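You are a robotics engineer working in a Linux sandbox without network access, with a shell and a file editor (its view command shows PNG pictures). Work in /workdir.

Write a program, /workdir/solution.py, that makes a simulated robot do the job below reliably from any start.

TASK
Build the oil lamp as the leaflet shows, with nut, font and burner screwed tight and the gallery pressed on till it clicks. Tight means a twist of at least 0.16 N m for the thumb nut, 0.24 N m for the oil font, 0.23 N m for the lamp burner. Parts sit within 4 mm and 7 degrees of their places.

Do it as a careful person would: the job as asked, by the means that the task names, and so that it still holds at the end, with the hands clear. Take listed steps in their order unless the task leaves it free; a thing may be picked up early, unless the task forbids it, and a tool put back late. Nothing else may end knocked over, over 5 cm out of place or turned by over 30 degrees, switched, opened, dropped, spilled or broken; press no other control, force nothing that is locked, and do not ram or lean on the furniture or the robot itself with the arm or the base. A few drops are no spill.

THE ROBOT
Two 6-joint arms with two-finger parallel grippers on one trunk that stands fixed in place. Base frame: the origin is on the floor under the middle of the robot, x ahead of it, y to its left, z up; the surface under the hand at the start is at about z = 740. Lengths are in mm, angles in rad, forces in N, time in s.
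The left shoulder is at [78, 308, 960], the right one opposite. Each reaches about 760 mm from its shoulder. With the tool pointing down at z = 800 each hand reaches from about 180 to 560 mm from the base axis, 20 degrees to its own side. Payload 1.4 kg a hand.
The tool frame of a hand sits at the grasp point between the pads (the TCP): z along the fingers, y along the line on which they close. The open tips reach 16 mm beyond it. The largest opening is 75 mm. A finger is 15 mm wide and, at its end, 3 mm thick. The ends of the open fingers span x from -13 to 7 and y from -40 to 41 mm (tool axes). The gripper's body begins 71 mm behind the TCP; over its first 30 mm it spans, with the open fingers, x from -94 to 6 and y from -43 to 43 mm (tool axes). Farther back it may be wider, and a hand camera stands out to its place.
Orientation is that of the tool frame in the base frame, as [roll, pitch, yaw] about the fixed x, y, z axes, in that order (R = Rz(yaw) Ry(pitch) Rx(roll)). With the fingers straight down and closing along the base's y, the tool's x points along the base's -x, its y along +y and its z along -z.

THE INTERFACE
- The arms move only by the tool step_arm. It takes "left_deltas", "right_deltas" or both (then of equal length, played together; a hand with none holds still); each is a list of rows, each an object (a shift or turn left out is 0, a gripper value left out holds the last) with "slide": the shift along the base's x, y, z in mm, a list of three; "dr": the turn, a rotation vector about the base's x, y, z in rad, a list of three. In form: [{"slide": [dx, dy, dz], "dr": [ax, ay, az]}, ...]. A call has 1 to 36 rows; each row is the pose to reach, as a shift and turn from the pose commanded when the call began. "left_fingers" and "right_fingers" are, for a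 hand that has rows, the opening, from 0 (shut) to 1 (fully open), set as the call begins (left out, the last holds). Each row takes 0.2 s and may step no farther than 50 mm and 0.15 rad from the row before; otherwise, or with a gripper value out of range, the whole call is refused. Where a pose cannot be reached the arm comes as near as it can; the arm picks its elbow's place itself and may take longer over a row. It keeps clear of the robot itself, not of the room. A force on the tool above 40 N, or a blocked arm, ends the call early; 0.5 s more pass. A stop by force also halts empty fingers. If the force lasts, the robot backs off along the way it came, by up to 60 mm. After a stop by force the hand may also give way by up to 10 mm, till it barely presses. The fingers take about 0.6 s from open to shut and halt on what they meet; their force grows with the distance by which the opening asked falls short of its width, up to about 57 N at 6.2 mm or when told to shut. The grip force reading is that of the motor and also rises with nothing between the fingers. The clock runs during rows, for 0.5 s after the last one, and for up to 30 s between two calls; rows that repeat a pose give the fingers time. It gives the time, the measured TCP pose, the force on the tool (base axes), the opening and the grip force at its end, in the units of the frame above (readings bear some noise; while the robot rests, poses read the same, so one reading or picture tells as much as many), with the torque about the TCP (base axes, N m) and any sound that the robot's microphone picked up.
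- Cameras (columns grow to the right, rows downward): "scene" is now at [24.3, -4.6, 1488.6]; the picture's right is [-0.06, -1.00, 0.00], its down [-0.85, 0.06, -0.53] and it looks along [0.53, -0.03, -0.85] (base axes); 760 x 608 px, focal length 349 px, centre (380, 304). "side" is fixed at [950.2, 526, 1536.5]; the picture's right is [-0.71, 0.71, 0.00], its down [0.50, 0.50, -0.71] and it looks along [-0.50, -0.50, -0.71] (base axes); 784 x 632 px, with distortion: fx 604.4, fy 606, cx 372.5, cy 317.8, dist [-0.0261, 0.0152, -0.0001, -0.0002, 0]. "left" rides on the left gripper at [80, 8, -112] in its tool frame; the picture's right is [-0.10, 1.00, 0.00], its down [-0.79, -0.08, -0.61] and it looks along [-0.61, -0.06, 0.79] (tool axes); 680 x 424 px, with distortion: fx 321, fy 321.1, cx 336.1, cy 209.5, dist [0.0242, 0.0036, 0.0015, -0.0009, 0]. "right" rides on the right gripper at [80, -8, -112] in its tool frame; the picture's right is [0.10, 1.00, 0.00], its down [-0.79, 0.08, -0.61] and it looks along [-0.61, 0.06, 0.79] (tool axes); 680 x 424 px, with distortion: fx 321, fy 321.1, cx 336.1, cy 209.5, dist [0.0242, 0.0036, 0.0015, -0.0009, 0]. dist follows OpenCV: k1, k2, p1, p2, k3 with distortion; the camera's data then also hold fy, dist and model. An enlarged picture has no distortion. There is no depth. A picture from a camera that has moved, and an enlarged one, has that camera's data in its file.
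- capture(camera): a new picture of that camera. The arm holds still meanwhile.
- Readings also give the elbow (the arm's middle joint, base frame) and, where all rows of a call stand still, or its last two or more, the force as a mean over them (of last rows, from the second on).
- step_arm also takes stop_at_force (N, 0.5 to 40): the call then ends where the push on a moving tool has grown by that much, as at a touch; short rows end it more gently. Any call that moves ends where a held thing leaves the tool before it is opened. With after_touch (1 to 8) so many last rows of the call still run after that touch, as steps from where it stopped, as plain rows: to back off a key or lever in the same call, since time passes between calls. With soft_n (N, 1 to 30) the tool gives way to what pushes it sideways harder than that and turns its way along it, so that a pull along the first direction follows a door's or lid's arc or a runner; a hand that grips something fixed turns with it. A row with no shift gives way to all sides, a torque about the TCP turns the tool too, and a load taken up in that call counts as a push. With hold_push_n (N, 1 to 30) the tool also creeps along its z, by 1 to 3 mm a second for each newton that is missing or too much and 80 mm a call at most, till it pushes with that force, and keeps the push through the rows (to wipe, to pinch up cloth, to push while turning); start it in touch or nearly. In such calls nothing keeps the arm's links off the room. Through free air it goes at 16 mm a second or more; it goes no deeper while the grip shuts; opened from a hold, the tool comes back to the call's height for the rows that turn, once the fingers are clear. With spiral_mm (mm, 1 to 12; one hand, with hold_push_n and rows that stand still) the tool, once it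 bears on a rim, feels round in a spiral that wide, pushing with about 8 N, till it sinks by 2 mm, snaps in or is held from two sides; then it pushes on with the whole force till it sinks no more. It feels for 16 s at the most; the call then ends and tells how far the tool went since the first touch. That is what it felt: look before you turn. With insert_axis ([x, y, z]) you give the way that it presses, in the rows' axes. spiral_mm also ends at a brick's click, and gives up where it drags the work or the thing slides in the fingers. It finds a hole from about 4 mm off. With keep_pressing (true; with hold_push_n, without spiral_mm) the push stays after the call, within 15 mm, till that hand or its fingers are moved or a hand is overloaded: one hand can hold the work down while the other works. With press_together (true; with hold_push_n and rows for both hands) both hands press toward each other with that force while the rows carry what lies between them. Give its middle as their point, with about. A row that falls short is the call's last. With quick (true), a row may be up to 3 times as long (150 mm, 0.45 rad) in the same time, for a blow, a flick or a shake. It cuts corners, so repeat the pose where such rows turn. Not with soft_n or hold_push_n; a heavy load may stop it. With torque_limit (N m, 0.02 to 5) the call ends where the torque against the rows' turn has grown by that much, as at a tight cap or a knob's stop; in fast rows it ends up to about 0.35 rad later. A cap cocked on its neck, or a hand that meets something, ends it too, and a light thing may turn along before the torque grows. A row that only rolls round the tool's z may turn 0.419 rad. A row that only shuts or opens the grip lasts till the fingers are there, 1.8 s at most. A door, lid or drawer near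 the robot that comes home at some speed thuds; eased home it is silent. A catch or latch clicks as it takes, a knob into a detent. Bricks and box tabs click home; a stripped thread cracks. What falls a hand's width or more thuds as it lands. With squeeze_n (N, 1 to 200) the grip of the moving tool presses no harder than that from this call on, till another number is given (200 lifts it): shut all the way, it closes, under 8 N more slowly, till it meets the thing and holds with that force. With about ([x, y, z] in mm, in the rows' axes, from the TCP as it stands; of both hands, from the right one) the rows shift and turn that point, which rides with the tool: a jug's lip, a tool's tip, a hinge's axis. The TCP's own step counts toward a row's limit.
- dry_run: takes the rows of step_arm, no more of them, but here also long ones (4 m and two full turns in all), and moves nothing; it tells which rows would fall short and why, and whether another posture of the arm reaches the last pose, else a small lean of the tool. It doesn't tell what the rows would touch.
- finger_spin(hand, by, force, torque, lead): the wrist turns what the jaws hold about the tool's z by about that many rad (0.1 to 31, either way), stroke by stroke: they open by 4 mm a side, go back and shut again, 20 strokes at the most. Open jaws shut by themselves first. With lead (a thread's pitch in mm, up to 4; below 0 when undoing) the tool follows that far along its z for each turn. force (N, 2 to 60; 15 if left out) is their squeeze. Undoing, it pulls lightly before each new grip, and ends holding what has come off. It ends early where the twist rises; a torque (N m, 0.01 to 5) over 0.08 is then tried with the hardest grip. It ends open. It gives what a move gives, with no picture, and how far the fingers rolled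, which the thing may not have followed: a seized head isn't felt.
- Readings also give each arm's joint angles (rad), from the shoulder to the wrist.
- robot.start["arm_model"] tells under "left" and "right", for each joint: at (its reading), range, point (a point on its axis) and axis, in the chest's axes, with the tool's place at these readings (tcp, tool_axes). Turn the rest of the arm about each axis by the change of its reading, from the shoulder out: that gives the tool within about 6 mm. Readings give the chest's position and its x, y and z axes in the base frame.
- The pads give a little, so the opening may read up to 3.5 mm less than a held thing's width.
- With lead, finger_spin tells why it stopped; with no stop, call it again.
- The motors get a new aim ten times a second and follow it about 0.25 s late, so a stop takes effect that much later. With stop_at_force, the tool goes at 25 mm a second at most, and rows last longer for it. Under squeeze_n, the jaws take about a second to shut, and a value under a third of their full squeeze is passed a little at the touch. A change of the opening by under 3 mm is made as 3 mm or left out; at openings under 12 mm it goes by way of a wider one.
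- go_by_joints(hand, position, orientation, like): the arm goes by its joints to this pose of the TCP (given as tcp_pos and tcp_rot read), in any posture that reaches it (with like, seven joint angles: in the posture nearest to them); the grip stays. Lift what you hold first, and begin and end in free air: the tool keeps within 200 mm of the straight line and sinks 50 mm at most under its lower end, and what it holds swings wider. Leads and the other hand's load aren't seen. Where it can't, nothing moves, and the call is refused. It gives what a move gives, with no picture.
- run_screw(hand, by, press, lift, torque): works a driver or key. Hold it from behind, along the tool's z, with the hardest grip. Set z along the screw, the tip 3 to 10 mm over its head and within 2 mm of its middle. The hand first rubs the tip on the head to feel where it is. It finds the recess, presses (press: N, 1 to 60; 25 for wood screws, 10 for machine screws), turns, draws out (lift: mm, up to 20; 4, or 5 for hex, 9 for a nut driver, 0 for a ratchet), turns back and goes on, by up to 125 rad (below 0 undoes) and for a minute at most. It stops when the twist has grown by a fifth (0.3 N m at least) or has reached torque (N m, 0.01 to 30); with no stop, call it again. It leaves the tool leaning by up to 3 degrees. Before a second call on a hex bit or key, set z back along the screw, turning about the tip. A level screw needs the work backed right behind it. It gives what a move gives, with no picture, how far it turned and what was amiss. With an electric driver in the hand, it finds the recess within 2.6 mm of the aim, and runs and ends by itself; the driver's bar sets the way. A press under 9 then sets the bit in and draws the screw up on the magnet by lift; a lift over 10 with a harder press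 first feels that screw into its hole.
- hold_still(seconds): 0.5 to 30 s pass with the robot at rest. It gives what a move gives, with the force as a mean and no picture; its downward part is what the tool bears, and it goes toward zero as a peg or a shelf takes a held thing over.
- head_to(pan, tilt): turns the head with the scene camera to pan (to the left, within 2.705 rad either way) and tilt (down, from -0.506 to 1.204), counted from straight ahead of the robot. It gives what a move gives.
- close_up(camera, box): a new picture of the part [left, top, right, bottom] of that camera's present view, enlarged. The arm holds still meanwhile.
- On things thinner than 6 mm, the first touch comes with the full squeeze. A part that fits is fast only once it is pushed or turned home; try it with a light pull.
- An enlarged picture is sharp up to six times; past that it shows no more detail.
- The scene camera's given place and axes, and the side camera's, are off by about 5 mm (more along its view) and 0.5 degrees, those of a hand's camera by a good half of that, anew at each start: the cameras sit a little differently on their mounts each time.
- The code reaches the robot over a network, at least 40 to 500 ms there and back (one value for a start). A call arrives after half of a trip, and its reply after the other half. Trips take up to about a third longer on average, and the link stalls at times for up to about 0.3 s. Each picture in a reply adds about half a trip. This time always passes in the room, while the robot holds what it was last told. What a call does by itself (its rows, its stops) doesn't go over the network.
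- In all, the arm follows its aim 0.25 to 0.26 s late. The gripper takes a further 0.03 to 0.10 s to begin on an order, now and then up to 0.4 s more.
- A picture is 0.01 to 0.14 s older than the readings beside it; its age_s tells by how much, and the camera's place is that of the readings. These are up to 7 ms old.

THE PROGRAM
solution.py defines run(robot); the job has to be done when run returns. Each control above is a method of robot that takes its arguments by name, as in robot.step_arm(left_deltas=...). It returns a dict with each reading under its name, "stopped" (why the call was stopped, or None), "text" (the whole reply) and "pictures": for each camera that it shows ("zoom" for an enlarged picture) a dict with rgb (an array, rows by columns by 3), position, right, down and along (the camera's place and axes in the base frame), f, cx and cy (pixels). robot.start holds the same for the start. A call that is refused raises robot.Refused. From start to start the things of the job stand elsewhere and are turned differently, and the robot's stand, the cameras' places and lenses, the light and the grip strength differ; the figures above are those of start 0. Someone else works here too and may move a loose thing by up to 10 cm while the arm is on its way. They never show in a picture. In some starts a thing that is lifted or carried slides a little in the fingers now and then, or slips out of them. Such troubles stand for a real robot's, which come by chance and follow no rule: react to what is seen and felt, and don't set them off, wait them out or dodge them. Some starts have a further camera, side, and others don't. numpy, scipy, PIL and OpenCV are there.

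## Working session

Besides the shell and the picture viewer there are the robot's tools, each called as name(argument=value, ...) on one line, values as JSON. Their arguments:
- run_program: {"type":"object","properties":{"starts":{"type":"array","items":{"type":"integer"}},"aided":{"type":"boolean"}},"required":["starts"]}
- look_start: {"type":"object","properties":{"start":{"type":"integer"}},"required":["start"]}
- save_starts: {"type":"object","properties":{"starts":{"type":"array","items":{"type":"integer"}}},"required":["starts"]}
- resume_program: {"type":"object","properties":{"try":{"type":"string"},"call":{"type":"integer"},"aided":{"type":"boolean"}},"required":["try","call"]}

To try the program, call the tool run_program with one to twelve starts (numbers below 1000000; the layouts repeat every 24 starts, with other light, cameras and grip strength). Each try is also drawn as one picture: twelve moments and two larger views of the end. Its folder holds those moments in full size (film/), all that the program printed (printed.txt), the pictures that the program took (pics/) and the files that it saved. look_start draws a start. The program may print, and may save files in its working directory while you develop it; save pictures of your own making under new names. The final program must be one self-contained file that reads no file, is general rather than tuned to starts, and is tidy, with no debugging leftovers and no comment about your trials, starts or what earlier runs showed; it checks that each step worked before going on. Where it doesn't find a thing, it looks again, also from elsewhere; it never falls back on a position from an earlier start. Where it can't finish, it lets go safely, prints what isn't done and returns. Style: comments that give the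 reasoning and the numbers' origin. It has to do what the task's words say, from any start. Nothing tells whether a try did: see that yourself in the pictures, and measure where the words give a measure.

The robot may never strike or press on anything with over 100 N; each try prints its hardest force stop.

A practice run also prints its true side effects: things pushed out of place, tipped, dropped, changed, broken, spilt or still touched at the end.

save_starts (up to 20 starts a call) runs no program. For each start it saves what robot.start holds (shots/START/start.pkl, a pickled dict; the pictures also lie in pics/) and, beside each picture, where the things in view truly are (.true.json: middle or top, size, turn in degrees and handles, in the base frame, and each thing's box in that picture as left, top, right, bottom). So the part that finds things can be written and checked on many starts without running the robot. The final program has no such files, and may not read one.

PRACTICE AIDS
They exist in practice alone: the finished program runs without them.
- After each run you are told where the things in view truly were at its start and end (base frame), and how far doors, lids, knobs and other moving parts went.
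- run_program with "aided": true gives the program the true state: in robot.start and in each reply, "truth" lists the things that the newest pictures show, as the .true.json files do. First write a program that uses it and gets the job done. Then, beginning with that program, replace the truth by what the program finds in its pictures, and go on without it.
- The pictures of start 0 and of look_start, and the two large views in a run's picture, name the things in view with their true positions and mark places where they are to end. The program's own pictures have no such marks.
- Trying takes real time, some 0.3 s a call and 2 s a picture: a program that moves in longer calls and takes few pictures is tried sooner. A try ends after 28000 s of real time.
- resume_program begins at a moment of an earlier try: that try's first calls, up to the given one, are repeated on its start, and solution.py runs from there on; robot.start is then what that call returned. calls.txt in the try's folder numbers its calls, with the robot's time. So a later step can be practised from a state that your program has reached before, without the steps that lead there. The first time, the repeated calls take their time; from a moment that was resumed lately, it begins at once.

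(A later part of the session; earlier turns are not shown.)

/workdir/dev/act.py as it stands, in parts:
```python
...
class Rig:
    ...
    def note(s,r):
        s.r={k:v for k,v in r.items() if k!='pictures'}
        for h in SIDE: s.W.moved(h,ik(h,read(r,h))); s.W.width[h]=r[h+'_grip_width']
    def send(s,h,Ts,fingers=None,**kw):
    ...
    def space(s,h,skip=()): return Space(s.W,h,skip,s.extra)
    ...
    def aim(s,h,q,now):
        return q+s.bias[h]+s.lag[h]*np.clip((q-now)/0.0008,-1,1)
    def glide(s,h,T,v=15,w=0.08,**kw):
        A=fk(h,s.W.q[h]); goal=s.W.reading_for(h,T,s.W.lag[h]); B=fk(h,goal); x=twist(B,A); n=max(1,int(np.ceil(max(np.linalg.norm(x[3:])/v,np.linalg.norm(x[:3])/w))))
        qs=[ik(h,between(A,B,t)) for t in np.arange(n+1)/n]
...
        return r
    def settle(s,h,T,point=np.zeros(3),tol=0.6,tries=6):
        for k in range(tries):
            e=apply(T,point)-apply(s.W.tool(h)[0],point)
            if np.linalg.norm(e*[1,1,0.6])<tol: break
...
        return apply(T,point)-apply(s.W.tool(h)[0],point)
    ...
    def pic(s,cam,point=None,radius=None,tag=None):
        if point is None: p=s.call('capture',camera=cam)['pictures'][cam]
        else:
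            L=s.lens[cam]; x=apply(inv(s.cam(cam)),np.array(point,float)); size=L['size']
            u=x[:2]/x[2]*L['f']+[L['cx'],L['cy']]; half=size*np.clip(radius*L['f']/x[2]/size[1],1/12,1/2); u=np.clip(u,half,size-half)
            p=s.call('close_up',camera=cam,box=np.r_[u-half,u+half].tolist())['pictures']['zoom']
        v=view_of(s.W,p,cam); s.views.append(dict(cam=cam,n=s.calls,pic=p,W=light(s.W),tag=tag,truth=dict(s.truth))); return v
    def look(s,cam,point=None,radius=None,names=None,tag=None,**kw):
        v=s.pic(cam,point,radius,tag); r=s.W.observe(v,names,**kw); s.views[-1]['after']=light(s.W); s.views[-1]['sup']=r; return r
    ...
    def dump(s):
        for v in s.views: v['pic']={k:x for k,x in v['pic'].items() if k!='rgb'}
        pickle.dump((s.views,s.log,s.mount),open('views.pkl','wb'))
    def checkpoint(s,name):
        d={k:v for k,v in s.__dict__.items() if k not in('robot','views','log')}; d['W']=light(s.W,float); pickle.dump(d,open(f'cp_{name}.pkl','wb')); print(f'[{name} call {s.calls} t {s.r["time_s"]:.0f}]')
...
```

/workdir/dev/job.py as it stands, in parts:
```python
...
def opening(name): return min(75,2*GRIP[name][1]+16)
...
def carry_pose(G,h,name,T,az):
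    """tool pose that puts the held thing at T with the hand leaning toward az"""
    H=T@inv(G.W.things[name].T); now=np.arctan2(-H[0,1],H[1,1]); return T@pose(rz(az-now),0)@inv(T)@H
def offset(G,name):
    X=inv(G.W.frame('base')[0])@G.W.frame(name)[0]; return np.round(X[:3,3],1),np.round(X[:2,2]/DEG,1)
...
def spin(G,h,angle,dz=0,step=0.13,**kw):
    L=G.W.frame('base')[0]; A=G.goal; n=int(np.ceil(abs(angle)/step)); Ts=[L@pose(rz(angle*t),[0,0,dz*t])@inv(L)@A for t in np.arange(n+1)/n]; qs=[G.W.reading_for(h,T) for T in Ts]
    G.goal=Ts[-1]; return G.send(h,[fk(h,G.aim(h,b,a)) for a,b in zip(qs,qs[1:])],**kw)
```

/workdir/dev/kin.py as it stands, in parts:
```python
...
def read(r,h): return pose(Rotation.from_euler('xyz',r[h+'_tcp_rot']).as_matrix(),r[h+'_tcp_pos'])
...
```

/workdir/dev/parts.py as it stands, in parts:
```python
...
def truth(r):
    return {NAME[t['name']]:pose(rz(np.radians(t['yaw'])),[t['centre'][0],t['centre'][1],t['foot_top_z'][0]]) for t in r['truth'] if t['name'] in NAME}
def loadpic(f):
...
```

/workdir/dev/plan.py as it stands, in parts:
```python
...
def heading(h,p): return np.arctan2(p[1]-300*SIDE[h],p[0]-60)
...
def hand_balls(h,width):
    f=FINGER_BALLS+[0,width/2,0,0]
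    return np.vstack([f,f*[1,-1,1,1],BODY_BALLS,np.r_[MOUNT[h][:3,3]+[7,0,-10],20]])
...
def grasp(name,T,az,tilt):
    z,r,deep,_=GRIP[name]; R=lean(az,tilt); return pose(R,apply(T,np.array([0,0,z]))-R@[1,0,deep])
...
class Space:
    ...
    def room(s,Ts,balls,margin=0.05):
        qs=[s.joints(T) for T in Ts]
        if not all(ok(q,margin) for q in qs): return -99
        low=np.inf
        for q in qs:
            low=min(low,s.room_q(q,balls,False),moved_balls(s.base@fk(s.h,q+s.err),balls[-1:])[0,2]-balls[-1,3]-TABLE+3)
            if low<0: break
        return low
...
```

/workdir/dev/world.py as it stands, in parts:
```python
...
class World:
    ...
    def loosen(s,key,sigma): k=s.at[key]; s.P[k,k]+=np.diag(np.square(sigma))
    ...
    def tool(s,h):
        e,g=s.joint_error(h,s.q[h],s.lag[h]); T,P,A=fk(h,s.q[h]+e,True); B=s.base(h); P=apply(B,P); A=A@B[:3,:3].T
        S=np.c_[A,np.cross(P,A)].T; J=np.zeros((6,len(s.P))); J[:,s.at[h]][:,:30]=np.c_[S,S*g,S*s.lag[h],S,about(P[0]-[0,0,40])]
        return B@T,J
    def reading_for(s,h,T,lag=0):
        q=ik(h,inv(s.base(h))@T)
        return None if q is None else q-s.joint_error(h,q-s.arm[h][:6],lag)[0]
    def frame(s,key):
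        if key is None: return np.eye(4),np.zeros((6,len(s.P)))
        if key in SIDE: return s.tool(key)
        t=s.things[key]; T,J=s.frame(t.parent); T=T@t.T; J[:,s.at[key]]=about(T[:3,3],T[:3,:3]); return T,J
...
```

```bash
cd /workdir/dev; cat act.py job.py
```

```text
from plan import *
import pickle,copy,time
class Trouble(Exception): pass
class Rig:
    def __init__(s,robot,checkpoint=None):
        if checkpoint: s.robot=robot; s.views=[]; s.log=[]; s.restore(checkpoint); return
        s.robot=robot; s.W=World(); s.cmd={h:read(robot.start,h) for h in SIDE}; s.views=[]; s.log=[]; s.calls=0; s.lens={c:{k:v for k,v in p.items() if k!='rgb'}|{'size':np.array(p['rgb'].shape[1::-1])} for c,p in robot.start['pictures'].items()}; s.truth={}
        for h in SIDE: MOUNT[h]=inv(s.cmd[h])@View(robot.start['pictures'][h]).T
        s.mount=dict(MOUNT); s.extra=[]; s.lag={h:np.full(6,3e-3) for h in SIDE}; s.bias={h:np.zeros(6) for h in SIDE}
        s.note(robot.start); s.true(robot.start)
    def call(s,what,**kw):
        s.calls+=1; r=getattr(s.robot,what)(**kw); s.true(r)
        if 'left_tcp_pos' in r: s.note(r)
        return r
    def true(s,r):
        for t in r.get('truth',[]): s.truth[NAME.get(t['name'],t['name'])]=t
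    def note(s,r):
        s.r={k:v for k,v in r.items() if k!='pictures'}
        for h in SIDE: s.W.moved(h,ik(h,read(r,h))); s.W.width[h]=r[h+'_grip_width']
    def send(s,h,Ts,fingers=None,**kw):
        for i in range(0,len(Ts),36):
            c=Ts[i:i+36]; C=s.cmd[h]; q0=s.W.q[h]
            a={h+'_deltas':[{'slide':(T[:3,3]-C[:3,3]).tolist(),'dr':logr(T[:3,:3]@C[:3,:3].T).tolist()} for T in c]}
            if fingers is not None: a[h+'_fingers']=float(np.clip(fingers/75,0,1))
            r=s.call('step_arm',**a,**kw); s.cmd[h]=c[-1]
            s.log.append(dict(h=h,n=s.calls,t=r['time_s'],before=q0,cmd=[ik(h,T) for T in [C]+c],q=s.W.q[h],F=r[h+'_force'],M=r[h+'_ft_torque'],w=r[h+'_grip_width'],g=r[h+'_grasp_force'],kw=kw,text=r['text']))
            if r['stopped'] or 'out of reach' in r['text']:
                print('STOP',s.calls,r['stopped'] or [l for l in r['text'].split('\n') if 'out of reach' in l]); s.cmd[h]=read(r,h); break
        return s.r
    def sweep(s,h,path,v=44,w=0.135,**kw):
        a=ik(h,s.cmd[h]); rows=[]
        for b in path:
            n=1
            while True:
                t=np.arange(n+1)/n; t=(t+3*t*t-2*t**3)/2; Ts=[fk(h,a+(b-a)*k) for k in t]
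                if all(np.linalg.norm(A[:3,3]-B[:3,3])<v and np.trace(A[:3,:3]@B[:3,:3].T)>1+2*np.cos(w) for A,B in zip(Ts,Ts[1:])): break
                n+=1+n//8
            rows+=Ts[1:]; a=b
        return s.send(h,rows,**kw)
    def held(s,h): return [n for n,t in s.W.things.items() if t.parent==h]
    def balls(s,h,width=None):
        return np.vstack([load_balls(n,s.W.things[n].T) for n in s.held(h)]+[hand_balls(h,max(width or 0,s.W.width[h]))])
    def space(s,h,skip=()): return Space(s.W,h,skip,s.extra)
    def travel(s,h,goal,fingers=None,**kw):
        q=goal if goal.ndim==1 else s.W.reading_for(h,goal)
        path=s.space(h).route(s.W.q[h],q,s.balls(h,fingers))
        if not path: raise Trouble('no way')
        return s.sweep(h,path,fingers=fingers,**kw)
    def aim(s,h,q,now):
        return q+s.bias[h]+s.lag[h]*np.clip((q-now)/0.0008,-1,1)
    def glide(s,h,T,v=15,w=0.08,**kw):
        A=fk(h,s.W.q[h]); goal=s.W.reading_for(h,T,s.W.lag[h]); B=fk(h,goal); x=twist(B,A); n=max(1,int(np.ceil(max(np.linalg.norm(x[3:])/v,np.linalg.norm(x[:3])/w))))
        qs=[ik(h,between(A,B,t)) for t in np.arange(n+1)/n]
        r=s.send(h,[fk(h,s.aim(h,b,a)) for a,b in zip(qs,qs[1:])],**kw); s.log[-1]['goal']=goal; s.goal=T
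        return r
    def settle(s,h,T,point=np.zeros(3),tol=0.6,tries=6):
        for k in range(tries):
            e=apply(T,point)-apply(s.W.tool(h)[0],point)
            if np.linalg.norm(e*[1,1,0.6])<tol: break
            s.glide(h,T); d=s.log[-1]['goal']-s.W.q[h]; s.bias[h]=np.clip(s.bias[h]+(0.5 if np.linalg.norm(e)<4 else 0.2)*d,-0.02,0.02)
        return apply(T,point)-apply(s.W.tool(h)[0],point)
    def cam(s,cam):
        if cam=='scene': p=s.lens[cam]; return nudge(pose(np.array([p['right'],p['down'],p['along']]).T,p['position']),s.W.head)
        return s.W.tool(cam)[0]@MOUNT[cam]@move_by(s.W.arm[cam][30:])
    def pic(s,cam,point=None,radius=None,tag=None):
        if point is None: p=s.call('capture',camera=cam)['pictures'][cam]
        else:
            L=s.lens[cam]; x=apply(inv(s.cam(cam)),np.array(point,float)); size=L['size']
            u=x[:2]/x[2]*L['f']+[L['cx'],L['cy']]; half=size*np.clip(radius*L['f']/x[2]/size[1],1/12,1/2); u=np.clip(u,half,size-half)
            p=s.call('close_up',camera=cam,box=np.r_[u-half,u+half].tolist())['pictures']['zoom']
        v=view_of(s.W,p,cam); s.views.append(dict(cam=cam,n=s.calls,pic=p,W=light(s.W),tag=tag,truth=dict(s.truth))); return v
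    def look(s,cam,point=None,radius=None,names=None,tag=None,**kw):
        v=s.pic(cam,point,radius,tag); r=s.W.observe(v,names,**kw); s.views[-1]['after']=light(s.W); s.views[-1]['sup']=r; return r
    def park(s,h,free=True):
        q=np.array([0.9*SIDE[h],-0.1,1.8,1.3,0,0]); s.travel(h,q) if free else s.sweep(h,[q])
    def dump(s):
        for v in s.views: v['pic']={k:x for k,x in v['pic'].items() if k!='rgb'}
        pickle.dump((s.views,s.log,s.mount),open('views.pkl','wb'))
    def checkpoint(s,name):
        d={k:v for k,v in s.__dict__.items() if k not in('robot','views','log')}; d['W']=light(s.W,float); pickle.dump(d,open(f'cp_{name}.pkl','wb')); print(f'[{name} call {s.calls} t {s.r["time_s"]:.0f}]')
    def restore(s,path):
        s.__dict__.update(pickle.load(open(path,'rb'))); heavy(s.W); MOUNT.update(s.mount)
    def aided_start(s):
        for h in SIDE: s.park(h,False)
        s.pic('scene')
        for n,T in truth({'truth':s.truth.values()}).items(): s.W.put(n,T,[0,0,0.01*(n=='base'),.3,.3,0])
    def calibrate(s,h,count=8):
        rng=np.random.default_rng(2); n=0; P=np.array([s.W.frame(k)[0][:3,3] for k in s.W.things])
        while n<count:
            p=np.array([rng.uniform(280,560),SIDE[h]*rng.uniform(-20,430)+40,rng.uniform(955,1030)])
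            T=pose(lean(heading(h,p),rng.uniform(-0.1,0.6))@rx(rng.uniform(-.4,.4))@rz(rng.uniform(-1.9,1.9)),p); q=ik(h,T)
            if not ok(q,0.08): continue
            x=apply(inv(T@MOUNT[h]),P)
            if ((np.abs(x[:,0])<0.95*x[:,2])&(x[:,1]>-0.6*x[:,2])&(x[:,1]<-0.05*x[:,2])).sum()<3: continue
            q0=ik(h,s.cmd[h])
            if min(fk(h,q0+(q-q0)*t)[2,3] for t in np.linspace(0,1,10))<945: continue
            s.sweep(h,[q]); s.look(h,tag='cal'); n+=1
def light(W,kind=np.float32):
    c=copy.copy(W); c.P=W.P.astype(kind); c.things={n:copy.copy(t) for n,t in W.things.items()}
    for t in c.things.values(): t.pieces=None
    for k in('arm','q','lag','width','at'): setattr(c,k,copy.deepcopy(getattr(W,k)))
    return c
def heavy(W):
    W.P=W.P.astype(float)
    for n,t in W.things.items(): t.pieces=PARTS[n]
    return W
def loadrun(path):
    import glob; from PIL import Image
    V,log,mount=pickle.load(open(path+'/views.pkl','rb')); MOUNT.update(mount); files=[f for f in sorted(glob.glob(path+'/pics/*.png'),key=lambda f:int(f.split('/')[-1].split('_')[0])) if not f.split('/')[-1].startswith('000')]
    assert len(files)==len(V),(len(files),len(V))
    for v,f in zip(V,files): v['file']=f
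    return V,log
def openview(v):
    from PIL import Image
    for k in('W','after'):
        if k in v: heavy(v[k])
    w=View(v['pic']|{'rgb':np.array(Image.open(v['file']).convert('RGB'))}); w.name=v['cam']; return w
from act import *
TILTS=np.arange(0,66,4)*DEG
def opening(name): return min(75,2*GRIP[name][1]+16)
def best_side(S,name,T,tilt,heights,balls,spread=1.6):
    h0=heading(S.h,T[:3,3]); best=(-99,0,0)
    for d in sorted(np.arange(-spread,spread+.01,0.2),key=abs):
        if 6-2*abs(d)<best[0]: break
        Gp=grasp(name,T,h0+d,tilt); g=S.room([up(z)@Gp for z in heights],balls)
        if g>0.5: best=max(best,(min(g,6)-2*abs(d),h0+d,g))
    return best
def seat(G,name): return G.W.frame('base')[0]@up(SEAT[name])
def lamp_top(G,name):
    i=ORDER.index(name); return max([168]+[SEAT[n]+PARTS[n][0][0].height for n in ORDER[:i] if n!='holder'])
def plan_fit(G,name,arms=SIDE):
    W=G.W; T=W.frame(name)[0]; L=seat(G,name); rise=lamp_top(G,name)-SEAT[name]+12; options=[]
    for h in arms:
        S=G.space(h); balls=hand_balls(h,opening(name))
        for tilt in TILTS:
            a=best_side(S,name,T,tilt,(0,45,20),balls)
            if a[0]<-50: continue
            for drop in (range(0,80,6) if name in ORDER[:4] else [0]):
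                b=best_side(S,name,up(drop)@L,tilt,(0,rise-drop,(rise-drop)/2),balls,0.8)
                if b[0]>-50: options.append((a[0]+b[0]-0.04*drop-0.1*abs(tilt/DEG-26),h,tilt,a[1],b[1],drop,a[2],b[2])); break
    return max(options) if options else None
def err(G,name):
    t=G.truth.get(name); T=G.W.frame(name)[0]; hh=max(sh.height for sh,P in PARTS[name])
    return None if t is None else (np.round(apply(T,np.array([0,0,hh/2]))-t['centre'],1),round(np.degrees(np.arccos(min(1,T[2,2]))),1),t['tilt'])
def pick(G,h,name,az,tilt):
    W=G.W; aim=lambda:grasp(name,W.frame(name)[0],az,tilt); z,r,deep,force=GRIP[name]; tip=np.array([1,0,deep])
    G.travel(h,up(45)@aim(),fingers=opening(name),squeeze_n=200); a=G.look(h,tag='pre '+name)
    G.glide(h,up(10)@aim()); b=G.look(h,W.frame(name)[0][:3,3]+[0,0,z],60,tag='near '+name)
    e=G.settle(h,aim(),tip,0.8)
    G.send(h,[G.cmd[h]]*3,fingers=0,squeeze_n=force); w=G.r[h+'_grip_width']
    T=W.frame(name)[0]; Hd=W.tool(h)[0]; off=apply(inv(Hd),apply(T,np.array([0,0,z]))); T=shift(-off[1]*Hd[:3,1])@T
    W.put(name,T,[.05,.05,0.01*(name=='base'),1.5,1.5,1.5],h); before=W.things[name].T
    G.glide(h,up(35)@W.tool(h)[0]); c=G.look(h,W.tool(h)[0][:3,3],60,tag='held '+name); d=twist(W.things[name].T,before)
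    print(f'pick {name} {h} tilt {tilt/DEG:.0f} sup {a.get(name,0):.2f} {b.get(name,0):.2f} {c.get(name,0):.2f} e {e} w {w} {G.r[h+"_grip_width"]} F {G.r[h+"_grasp_force"]} moved {d[:3]/DEG} {d[3:]}')
def carry_pose(G,h,name,T,az):
    """tool pose that puts the held thing at T with the hand leaning toward az"""
    H=T@inv(G.W.things[name].T); now=np.arctan2(-H[0,1],H[1,1]); return T@pose(rz(az-now),0)@inv(T)@H
def offset(G,name):
    X=inv(G.W.frame('base')[0])@G.W.frame(name)[0]; return np.round(X[:3,3],1),np.round(X[:2,2]/DEG,1)
def fit_on(G,h,name,az,drop):
    W=G.W; top=lamp_top(G,name); at=lambda z:carry_pose(G,h,name,W.frame('base')[0]@up(z),az); foot=lambda:W.things[name].T[:3,3]
    G.travel(h,at(top+14)); G.look(h,tag='over '+name)
    G.glide(h,at(top+3)); a=G.look(h,apply(W.frame('base')[0],np.array([0,0,top-20])),80,tag='align '+name)
    e=G.settle(h,at(top+1),foot()); print(' aligned',e,{k:round(v,2) for k,v in a.items()},'sig',W.sigma(name,'base')[3:])
    for z in (top-6,top-16):
        G.glide(h,at(z),v=3); print(' ',z,*offset(G,name),G.r[h+'_force'])
    W.loosen(name,[.05,.05,0,1,1,2]); W.loosen('base',[.005,.005,.005,1,1,.3]); G.look(h,tag='in '+name); print('  seen',*offset(G,name))
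    G.glide(h,at(SEAT[name]+drop+1),v=8); print('  low',*offset(G,name),G.r[h+'_force'])
    W.loosen(name,[.05,.05,0,1,1,2]); W.loosen('base',[.005,.005,.005,1,1,.3]); G.look(h,tag='low '+name); print('  seen',*offset(G,name))
    G.send(h,[G.cmd[h]]*2,fingers=opening(name),squeeze_n=200); print('  ',[l for l in G.r['text'].split('\n') if 'sound' in l.lower()])
    W.put(name,seat(G,name),[.02,.02,0,.4,.4,1],'base')
    G.glide(h,at_clear(G,h,top),v=25); a=G.look(h,tag='done '+name); print('  done',*offset(G,name),round(a.get(name,0),2),err(G,name),err(G,'base'))
def at_clear(G,h,top):
    T=G.W.tool(h)[0]; return shift(-45*T[:3,2]+[0,0,10])@T

def extra(G): return [l for l in G.r['text'].split('\n') if not l.startswith(('left_','right_','time','chest','head','left joints','right joints'))]
def enter(G,h,name,az,top,depth=5):
    W=G.W; at=lambda z:carry_pose(G,h,name,W.frame('base')[0]@up(z),az); foot=lambda:W.things[name].T[:3,3]
    G.travel(h,at(top+14)); G.look(h,tag='over '+name)
    G.glide(h,at(top+5)); a=G.look(h,apply(W.frame('base')[0],np.array([0,0,top-20])),80,tag='align '+name)
    e=G.settle(h,at(top+2),foot()); print(' aligned',e,'sig',W.sigma(name,'base')[3:])
    G.glide(h,at(top-depth),v=2); print('  in',*offset(G,name),G.r[h+'_force'])
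    return at
def spin(G,h,angle,dz=0,step=0.13,**kw):
    L=G.W.frame('base')[0]; A=G.goal; n=int(np.ceil(abs(angle)/step)); Ts=[L@pose(rz(angle*t),[0,0,dz*t])@inv(L)@A for t in np.arange(n+1)/n]; qs=[G.W.reading_for(h,T) for T in Ts]
    G.goal=Ts[-1]; return G.send(h,[fk(h,G.aim(h,b,a)) for a,b in zip(qs,qs[1:])],**kw)
```

View /workdir/start0/pics/000_scene.png

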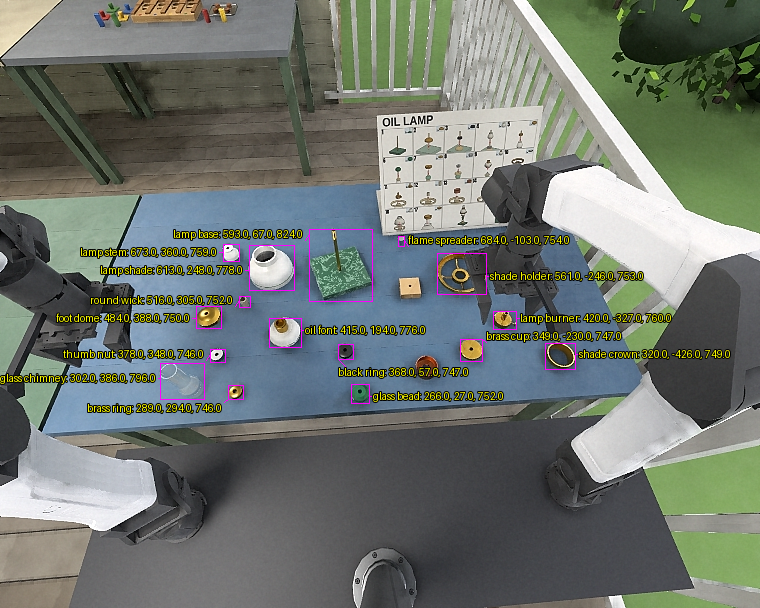

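```bash
cd /workdir; ls pics shots shots/5 shots/5/pics; cat runs/011_start5/printed.txt | cut -c1-260 | tail -50; tail -5 runs/011_start5/calls.txt | cut -c1-300; cat dev/sv.py dev/e13.py dev/e14.py dev/plot.py
```

```text
pics:
a.png
leaf0.png
parts.png
sc0.png
sc1.png
sc2.png

shots:
0
1
10
11
2
3
4
5
6
7
8
9

shots/5:
pics
start.pkl

shots/5/pics:
000_left.json
000_left.png
000_left.true.json
000_right.json
000_right.png
000_right.true.json
000_scene.json
000_scene.png
000_scene.true.json
000_side.json
000_side.png
000_side.true.json
pick nut left tilt 15 sup 0.85 0.79 0.95 e [-0.26 -0.32 -0.37] w 27.0 27.0 F 27.3 moved [ 0.31 -0.57 -0.09] [-0.41  0.61  0.67]
 aligned [-1.48 -0.57  0.29] sig [0.44 0.46 0.36]
  in [ -0.5  -1.6 169.2] [0.3 0.4] [0.9, -0.7, 5.8]
160 [ -0.8  -1.6 169.1] [0.5 0.5] [3.5, -1.3, 6.6] []
[sit call 217 t 300]
0 [  0.6   0.5 163.9] [-0.3 -0.2] [-3.2, 0.8, -1.6] [0.02, -0.02, 0.09] []
0 [  0.5  -1.3 164.4] [-0.  0.] [8.0, -2.7, 0.4] [0.11, 0.07, 0.05] []
0 [ -0.4  -0.7 165.9] [ 0.2 -0.1] [-2.8, -0.2, -2.0] [-0.02, -0.08, 0.03] []
0 [ -1.5   0.9 165.6] [ 0.4 -0.4] [5.7, -1.9, -0.4] [0.09, -0.01, 0.08] []
truth [394.0, 198.0, 896.0] 167.0 0 125.0
1 [  0.3  -0.5 148.6] [-0.  -0.1] [-0.3, -0.5, 1.4] [0.02, -0.01, 0.09] []
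1 [ -2.1  -1.1 148.7] [0.5 0.3] [1.6, -0.5, 1.5] [-0.14, 0.04, 0.08] []
1 [ -3.4   0.3 148.7] [ 1.1 -0.1] [-2.0, -1.1, 0.3] [-0.08, 0.13, 0.07] []
1 [ -3.8   2.9 148.8] [ 1.  -0.7] [6.3, -1.8, 2.4] [-0.03, 0.02, 0.08] []
truth [394.0, 198.0, 896.0] 3.0 0 125.0
2 [  0.3  -1.5 149.2] [0.1 0.1] [3.6, -2.0, 1.8] [0.01, 0.06, 0.06] []
2 [ -2.1  -1.1 149. ] [0.7 0.4] [2.6, -0.8, 1.3] [-0.07, 0.08, 0.08] []
2 [ -3.6   0.1 149.3] [ 1.2 -0.1] [3.2, -2.4, 1.6] [0.0, 0.07, 0.13] []
2 [ -3.3   2.3 148.7] [ 1.  -0.3] [-2.4, -0.5, 0.4] [0.06, 0.21, 0.1] []
truth [394.0, 198.0, 895.0] -171.0 0 125.0
3 [  0.3  -0.4 148.1] [-0.3  0.3] [4.0, -1.2, 2.9] [-0.02, 0.03, 0.08] []
3 [ -1.5  -0.7 147.9] [0.4 0.3] [0.1, -0.4, 2.4] [0.09, 0.05, 0.11] []
3 [ -2.8  -0.1 147.7] [0.9 0.3] [-6.5, 0.8, -0.2] [-0.02, -0.07, 0.11] []
3 [ -3.4   2.  147.5] [0.9 0. ] [-6.2, 0.0, 1.2] [0.04, 0.02, 0.05] []
truth [394.0, 198.0, 895.0] 14.0 0 125.0
4 [  0.    0.1 148.8] [0.1 0. ] [6.1, -1.9, 2.5] [0.1, 0.11, 0.07] []
4 [ -0.9  -0.8 148.6] [0.4 0.1] [-0.9, 0.3, 0.5] [0.05, 0.07, 0.11] []
4 [ -2.2  -0.2 148.7] [ 0.6 -0.1] [-2.5, -0.5, -0.2] [-0.02, 0.11, 0.08] []
4 [ -2.8   1.7 148.6] [ 0.5 -0.3] [-4.3, -0.4, -0.3] [0.13, 0.2, 0.07] []
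truth [394.0, 198.0, 894.0] -158.0 0 125.0
278 390.3 s step_arm
279 395.7 s step_arm
280 395.8 s close_up
281 396.9 s step_arm
282 398.4 s step_arm
import sys; sys.path.insert(0,'/workdir/dev')
from job import *
import re
V,log=loadrun(sys.argv[1]); ims=[]
for v in V:
    if re.fullmatch(sys.argv[2],str(v['tag'])) or str(v['n']) in sys.argv[2].split(','):
        w=openview(v); im=overlay(v.get('after',v['W']),w) if len(sys.argv)<5 else w.rgb.copy(); cv2.putText(im,f"{v['n']} {v['tag']}",(4,16),0,0.6,(255,255,0),2); ims.append(im)
save('a',ims,int(sys.argv[3]) if len(sys.argv)>3 else 2,680,424)
import sys; sys.path.insert(0,'/workdir/dev')
from job import *
import json
class Fake:
    def __init__(s,st): s.start=pickle.load(open(f'/workdir/shots/{st}/start.pkl','rb'))
def fake(st):
    G=Rig(Fake(st)); t=[]
    for c in('scene','left','right','side'):
        try: x=json.load(open(f'/workdir/shots/{st}/pics/000_{c}.true.json')); t+=x if isinstance(x,list) else x['things']
        except FileNotFoundError: pass
    for n,T in truth({'truth':t}).items(): G.W.put(n,T,[0,0,0,.3,.3,0])
    for h in SIDE: G.W.q[h]=np.array([0.9*SIDE[h],-0.1,1.8,1.3,0,0])
    return G
if __name__=='__main__':
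  for st in (3,5,6,10):
    G=fake(st)
    for name in ORDER[:6]:
        t0=time.process_time(); p=plan_fit(G,name); print(st,name,p and (p[1],np.round(np.array(p[2:5])/DEG),np.round(p[5:],1)),f'cpu {time.process_time()-t0:.1f}')
        if p:
            h=p[1]; t0=time.process_time(); r=G.space(h).route(G.W.q[h],G.W.reading_for(h,up(45)@grasp(name,G.W.frame(name)[0],p[3],p[2])),G.balls(h)); print('  route',r and len(r),f'cpu {time.process_time()-t0:.1f}')
        G.W.put(name,seat(G,name),[0]*6,'base')
import sys; sys.path.insert(0,'/workdir/dev')
from job import *
V,log,m=pickle.load(open(sys.argv[1]+'/views.pkl','rb'))
for l in log[int(sys.argv[2]):int(sys.argv[3]) if len(sys.argv)>3 else None]:
    print(l['n'],l['h'][0],len(l['cmd'])-1,'cmd-q',np.round((l['cmd'][-1]-l['q'])*1e3,1),'moved',np.round((l['q']-l['before'])*1e3),'F',l['F'],l['kw'],[t for t in l['text'].split('\n') if ':' not in t[:32] or not t.startswith(('left','right','time','chest','head'))])
import numpy as np, cv2
def plot(series,xl=None,yl=None,size=(260,260),title='',grid=None,lines=False):
    im=np.full((size[1],size[0],3),255,np.uint8); A=np.vstack([np.array(s[0],float).reshape(-1,2) for s in series])
    xl=xl or (A[:,0].min()-1e-6,A[:,0].max()+1e-6); yl=yl or (A[:,1].min()-1e-6,A[:,1].max()+1e-6)
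    P=lambda x,y:(int((x-xl[0])/(xl[1]-xl[0])*(size[0]-10)+5),int(size[1]-5-(y-yl[0])/(yl[1]-yl[0])*(size[1]-10)))
    for ax,l in enumerate((xl,yl)):
        g=grid[ax] if grid else 10**np.floor(np.log10((l[1]-l[0])/2))
        for v in np.arange(np.ceil(l[0]/g)*g,l[1],g):
            a,b=(P(v,yl[0]),P(v,yl[1])) if ax==0 else (P(xl[0],v),P(xl[1],v)); cv2.line(im,a,b,(120,120,120) if abs(v)<1e-9 else (220,220,220)); cv2.putText(im,'%g'%round(v,4),a,0,0.33,(0,0,0))
    for pts,col in series:
        q=[P(*p) for p in pts]
        for p in q: cv2.circle(im,p,2,col,-1)
        if lines:
            for a,b in zip(q,q[1:]): cv2.line(im,a,b,col)
    cv2.putText(im,title,(30,12),0,0.45,(0,0,0)); return im
```

View /workdir/pics/leaf0.png

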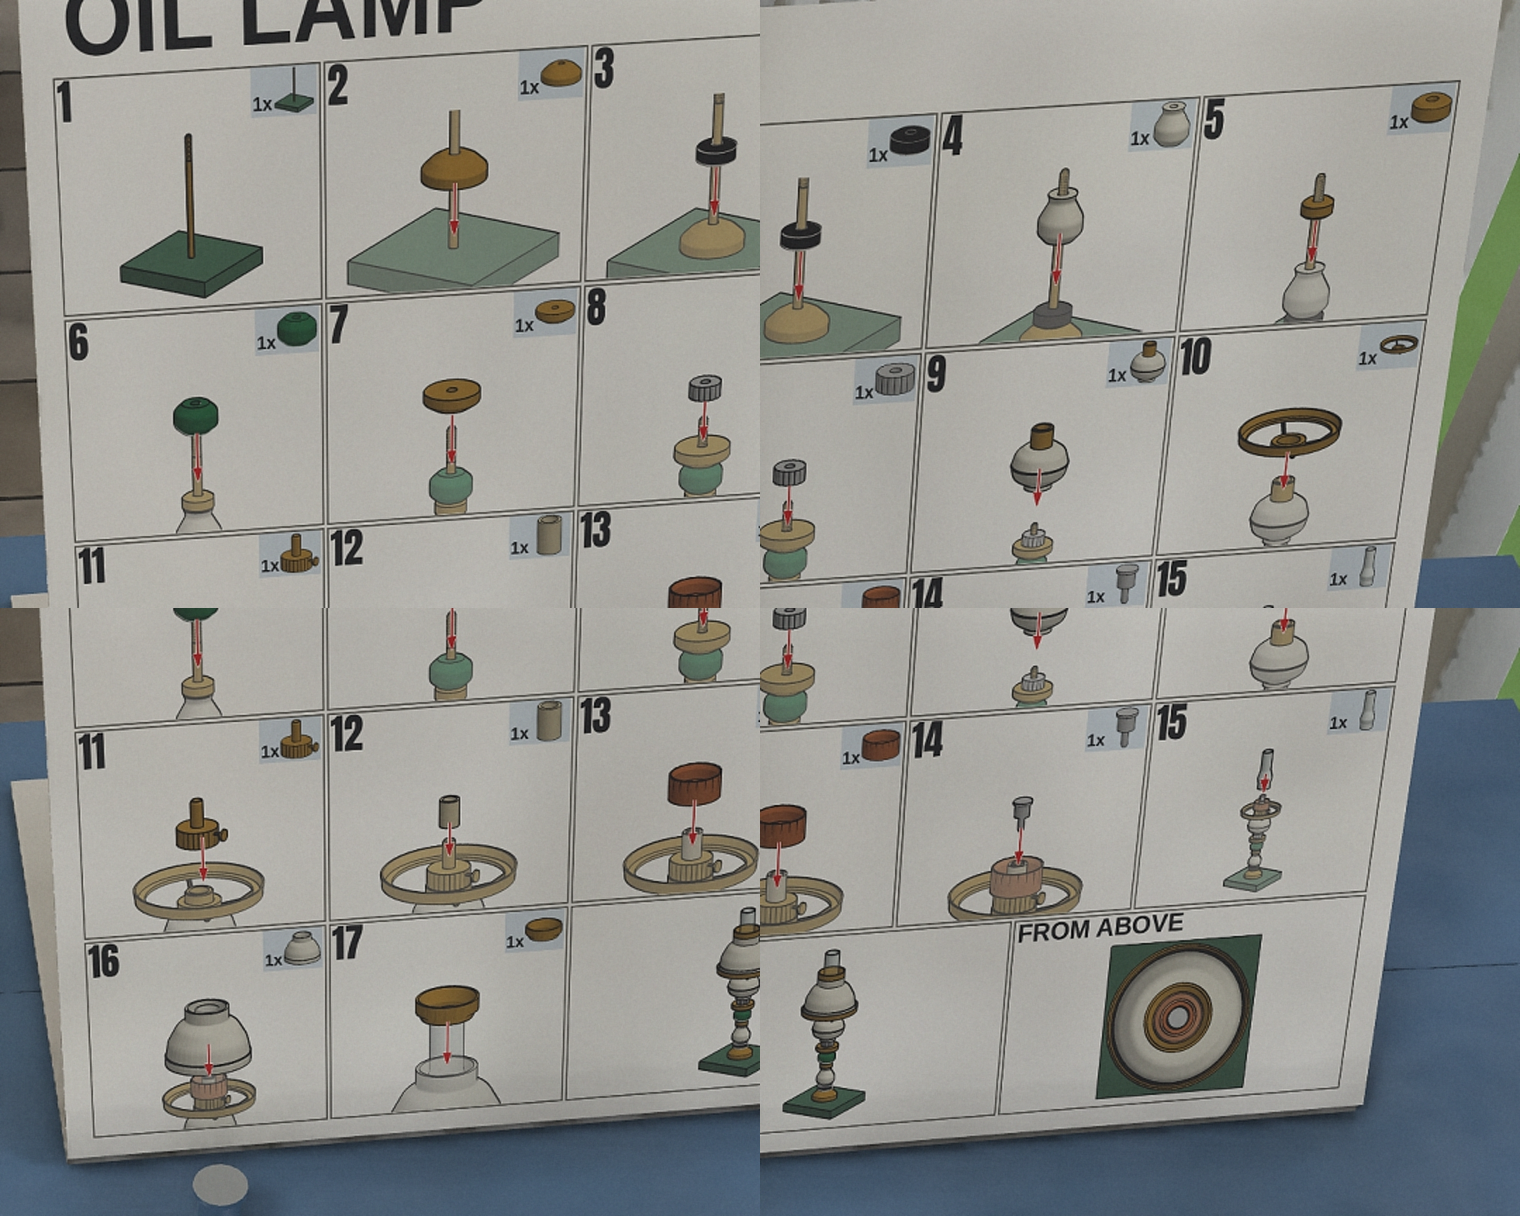

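View /workdir/pics/parts.png

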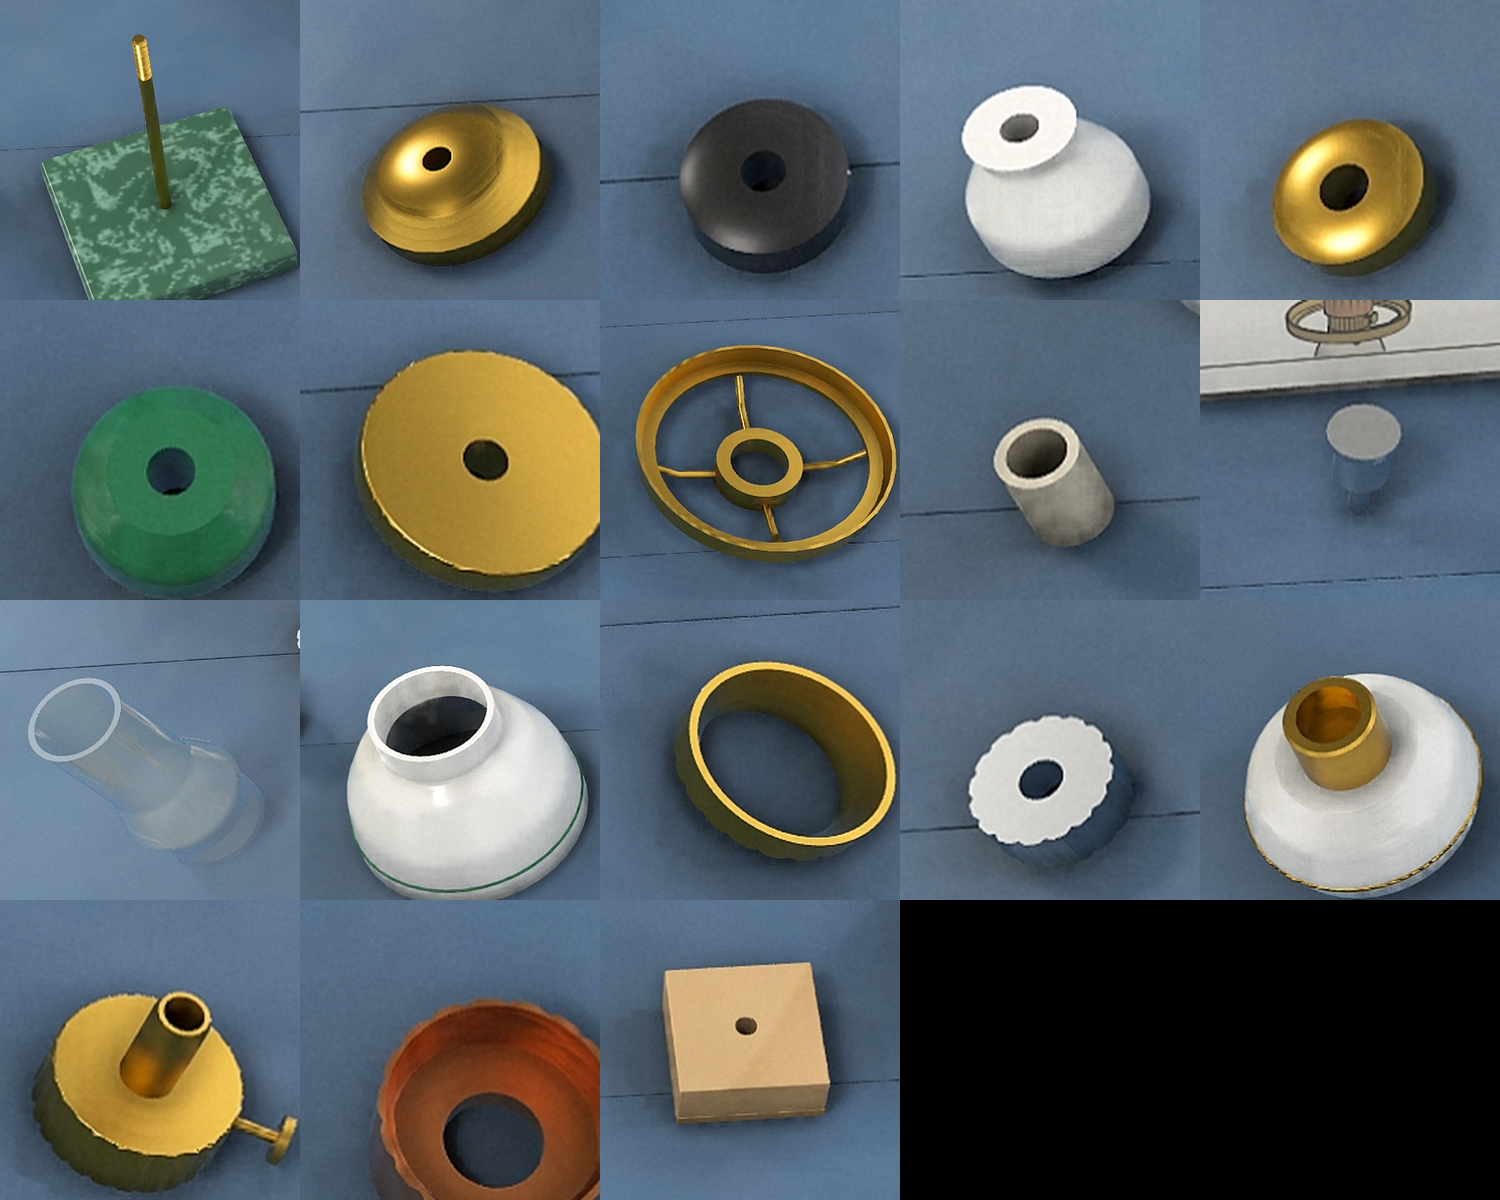

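```bash
cd /workdir; cat >> dev/job.py <<'EOF'

def azimuth(G,h): H=G.W.tool(h)[0]; return np.arctan2(-H[0,1],H[1,1])
def stroke_range(G,h,name,T,tilt,margin=3):
    S=G.space(h,skip=[name]); h0=heading(h,T[:3,3]); balls=hand_balls(h,opening(name)); ends=[]
    for sgn in(1,-1):
        d=0
        while d<2.2 and S.room([grasp(name,T,h0+sgn*(d+0.1),tilt)],balls,0.09)>margin: d+=0.1
        ends.append(h0+sgn*d)
    return ends
def arc(G,h,name,L,tilt,a,b,dz=0,step=0.13,**kw):
    n=int(np.ceil(abs(b-a)/step)); qs=[G.W.reading_for(h,grasp(name,L@up(dz*t),a+(b-a)*t,tilt)) for t in np.arange(n+1)/n]
    return G.send(h,[fk(h,G.aim(h,y,x)) for x,y in zip(qs,qs[1:])],**kw)
EOF
cat > solution.py <<'EOF'
import os; os.environ['OPENBLAS_NUM_THREADS']='1'
import sys; sys.path.insert(0,'/workdir/dev')
from job import *
def run(robot):
    G=Rig(robot,'/workdir/runs/011_start5/cp_sit.pkl'); W=G.W; h='left'; name='nut'; tilt=15*DEG
    try:
        G.glide(h,carry_pose(G,h,name,W.frame('base')[0]@up(166),azimuth(G,h)))
        for i in range(4): spin(G,h,-0.75,-0.3)
        G.send(h,[G.cmd[h]]*2,fingers=38)
        W.put(name,W.frame('base')[0]@up(150),[.01,.01,0,.3,.3,3],'base')
        hi,lo=stroke_range(G,h,name,W.frame(name)[0],tilt); print('range',hi-lo)
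        G.glide(h,grasp(name,W.frame(name)[0],azimuth(G,h),tilt))
        for k in range(22):
            arc(G,h,name,W.frame(name)[0],tilt,azimuth(G,h),hi)
            W.loosen('base',[.002,.002,.02,.5,.5,0]); W.loosen(name,[0,0,0,0,0,1]); G.look(h,tag='open'); t=G.truth
            z=offset(G,name)[0][2]
            e=G.settle(h,grasp(name,W.frame(name)[0],hi,tilt),np.array([1,0,10]),tol=1.2,tries=3); G.send(h,[G.cmd[h]]*3,fingers=0,squeeze_n=30)
            G.checkpoint(f's{k}') if z<144 else 0
            r=arc(G,h,name,W.frame(name)[0],tilt,hi,lo,-0.6,torque_limit=0.2)
            print(k,'z',z,'truth',t['nut']['foot_top_z'],t['nut']['yaw'],'base',t['base']['centre'],t['base']['yaw'],'M',r[h+'_ft_torque'],'F',r[h+'_force'],'turned',round(hi-azimuth(G,h),2),extra(G))
            if r['stopped']: break
            G.send(h,[G.cmd[h]]*2,fingers=38)
        G.look(h,tag='end'); t=G.truth; print(t['nut'],t['base'])
    finally: G.dump()
EOF
```

```text
(no output)
```

resume_program(try="011_start5", call=217, aided=true)

```text
start 5: the program ran to its end; ended at 501 s after 75 calls; force stops 0; side effects: oillamp nut is still touched; picture: runs/012_start5/film.png
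truly, at the start (base frame, mm): lamp base middle [394.0, 198.0, 824.0], turned 125.0 degrees; foot dome middle [289.0, 373.0, 750.0], turned -148.0 degrees; black ring middle [277.0, 23.0, 747.0], turned -145.0 degrees; lamp stem middle [251.0, 228.0, 759.0], turned -100.0 degrees; brass ring middle [388.0, 394.0, 746.0], turned 110.0 degrees; glass bead middle [353.0, 22.0, 752.0], turned -118.0 degrees; brass cup middle [243.0, -72.0, 747.0], turned -126.0 degrees; shade holder middle [547.0, -111.0, 753.0], turned 175.0 degrees; round wick middle [336.0, 577.0, 752.0], turned 78.0 degrees; flame spreader middle [449.0, -140.0, 754.0], turned -104.0 degrees; glass chimney middle [267.0, 479.0, 796.0], turned 179.0 degrees; lamp shade middle [652.0, 465.0, 778.0], turned -114.0 degrees; shade crown middle [421.0, -62.0, 749.0], turned -96.0 degrees; thumb nut middle [356.0, 508.0, 746.0], turned -43.0 degrees; oil font middle [587.0, 188.0, 776.0], turned -54.0 degrees; lamp burner middle [334.0, -48.0, 760.0], turned -179.0 degrees
truly, at the end (base frame, mm): lamp base middle [394.0, 198.0, 824.0], turned 125.0 degrees; foot dome middle [394.0, 198.0, 770.0], turned 131.0 degrees; black ring middle [394.0, 198.0, 787.0], turned -113.0 degrees; lamp stem middle [395.0, 198.0, 813.0], turned -125.0 degrees; brass ring middle [393.0, 198.0, 838.0], turned 82.0 degrees; glass bead middle [394.0, 198.0, 856.0], turned -95.0 degrees; brass cup middle [394.0, 198.0, 875.0], turned -155.0 degrees; shade holder middle [547.0, -111.0, 753.0], turned 175.0 degrees; round wick middle [336.0, 577.0, 752.0], turned 78.0 degrees; flame spreader middle [449.0, -140.0, 754.0], turned -104.0 degrees; glass chimney middle [267.0, 479.0, 796.0], turned 179.0 degrees; lamp shade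 middle [652.0, 465.0, 778.0], turned -114.0 degrees; shade crown middle [421.0, -62.0, 749.0], turned -96.0 degrees; thumb nut middle [394.0, 198.0, 889.0], turned 164.0 degrees; oil font middle [587.0, 188.0, 776.0], turned -54.0 degrees; lamp burner middle [334.0, -48.0, 760.0], turned -179.0 degrees
range 3.8000000000000007
0 z 151.8 truth [890.0, 902.0] -52.0 base [394.0, 198.0, 824.0] 125.0 M [-0.06, -0.09, 0.08] F [-5.1, 0.7, 0.2] turned 3.8 []
1 z 151.1 truth [889.0, 901.0] 91.0 base [394.0, 198.0, 824.0] 125.0 M [-0.12, -0.04, 0.09] F [-2.7, -0.2, 1.0] turned 3.8 []
2 z 150.3 truth [888.0, 900.0] -126.0 base [394.0, 198.0, 824.0] 125.0 M [0.03, 0.23, 0.09] F [0.1, -0.3, -0.1] turned 3.8 []
3 z 149.6 truth [887.0, 899.0] 17.0 base [394.0, 198.0, 824.0] 125.0 M [-0.11, -0.17, 0.09] F [-5.0, 0.7, 0.7] turned 3.8 []
4 z 148.9 truth [887.0, 899.0] 161.0 base [394.0, 198.0, 824.0] 125.0 M [-0.1, -0.15, 0.08] F [-6.7, -0.2, -0.6] turned 3.8 []
5 z 148.2 truth [886.0, 898.0] -54.0 base [394.0, 198.0, 824.0] 125.0 M [-0.09, 0.0, 0.13] F [-7.6, 1.1, 0.4] turned 3.8 []
6 z 147.5 truth [885.0, 897.0] 89.0 base [394.0, 198.0, 824.0] 125.0 M [-0.03, -0.02, 0.1] F [-4.6, 0.7, -0.2] turned 3.8 []
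7 z 146.7 truth [884.0, 896.0] -126.0 base [394.0, 198.0, 824.0] 125.0 M [-0.14, -0.06, 0.06] F [-4.5, 1.2, 1.0] turned 3.8 []
8 z 146.0 truth [884.0, 896.0] 18.0 base [394.0, 198.0, 824.0] 125.0 M [-0.06, -0.25, 0.08] F [-9.2, 0.5, 0.0] turned 3.8 []
STOP 291 stopped in row 30 (left hand): the torque grew by the amount asked; the commanded pose is now the measured one
9 z 145.1 truth [883.0, 895.0] 164.0 base [394.0, 198.0, 824.0] 125.0 M [-0.07, -0.14, -0.06] F [2.2, 0.3, 1.4] turned 3.78 ['stopped in row 30 (left hand): the torque grew by the amount asked; the commanded pose is now the measured one']
{'name': 'thumb nut', 'centre': [394.0, 198.0, 889.0], 'size': [28.0, 27.0, 12.0], 'yaw': 164.0, 'tilt': 0, 'foot_top_z': [883.0, 895.0]} {'name': 'lamp base', 'centre': [394.0, 198.0, 824.0], 'size': [130.0, 130.0, 168.0], 'yaw': 125.0, 'tilt': 0, 'foot_top_z': [740.0, 908.0]}
```

```bash
cd /workdir; cat > solution.py <<'EOF'
import os; os.environ['OPENBLAS_NUM_THREADS']='1'
import sys; sys.path.insert(0,'/workdir/dev')
from job import *
def run(robot):
    G=Rig(robot,'/workdir/runs/011_start5/cp_sit.pkl'); W=G.W; h='left'; name='nut'; tilt=15*DEG
    G.calls=292; G.note(robot.start); G.cmd[h]=read(robot.start,h)
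    try:
        G.send(h,[G.cmd[h]]*2,fingers=38)
        W.put(name,W.frame('base')[0]@up(144),[.01,.01,0,.3,.3,3],'base')
        hi,lo=stroke_range(G,h,name,W.frame(name)[0],tilt); print('range',hi-lo)
        for k in range(3):
            arc(G,h,name,W.frame(name)[0],tilt,azimuth(G,h),hi)
            W.loosen('base',[.002,.002,.02,.5,.5,0]); W.loosen(name,[0,0,0,0,0,1]); G.look(h,tag='open'); t=G.truth
            z=offset(G,name)[0][2]
            print(k,'z',z,'truth',t['nut']['foot_top_z'],t['nut']['yaw'],'base',t['base']['centre'],t['base']['yaw'])
            e=G.settle(h,grasp(name,W.frame(name)[0],hi,tilt),np.array([1,0,10]),tol=1.2,tries=3); G.send(h,[G.cmd[h]]*3,fingers=0,squeeze_n=40)
            G.checkpoint(f's{k}'); a=hi; big=0
            while a>lo+0.15 and big<5:
                r=arc(G,h,name,W.frame(name)[0],tilt,a,a-0.15); a-=0.15; G.pic(h); t=G.truth; l=G.log[-1]
                print(f' {hi-a:.2f} {hi-azimuth(G,h):.2f}',t['nut']['yaw'],t['base']['yaw'],t['base']['tilt'],r[h+'_ft_torque'][2],np.round((l['cmd'][-1]-l['q'])*1e3)[3:],*extra(G))
                big+=r[h+'_ft_torque'][2]>0.33
            if big: break
            G.send(h,[G.cmd[h]]*2,fingers=38)
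        G.look(h,tag='end'); t=G.truth; print(t['nut'],t['base'])
    finally: G.dump()
EOF
```

```text
(no output)
```

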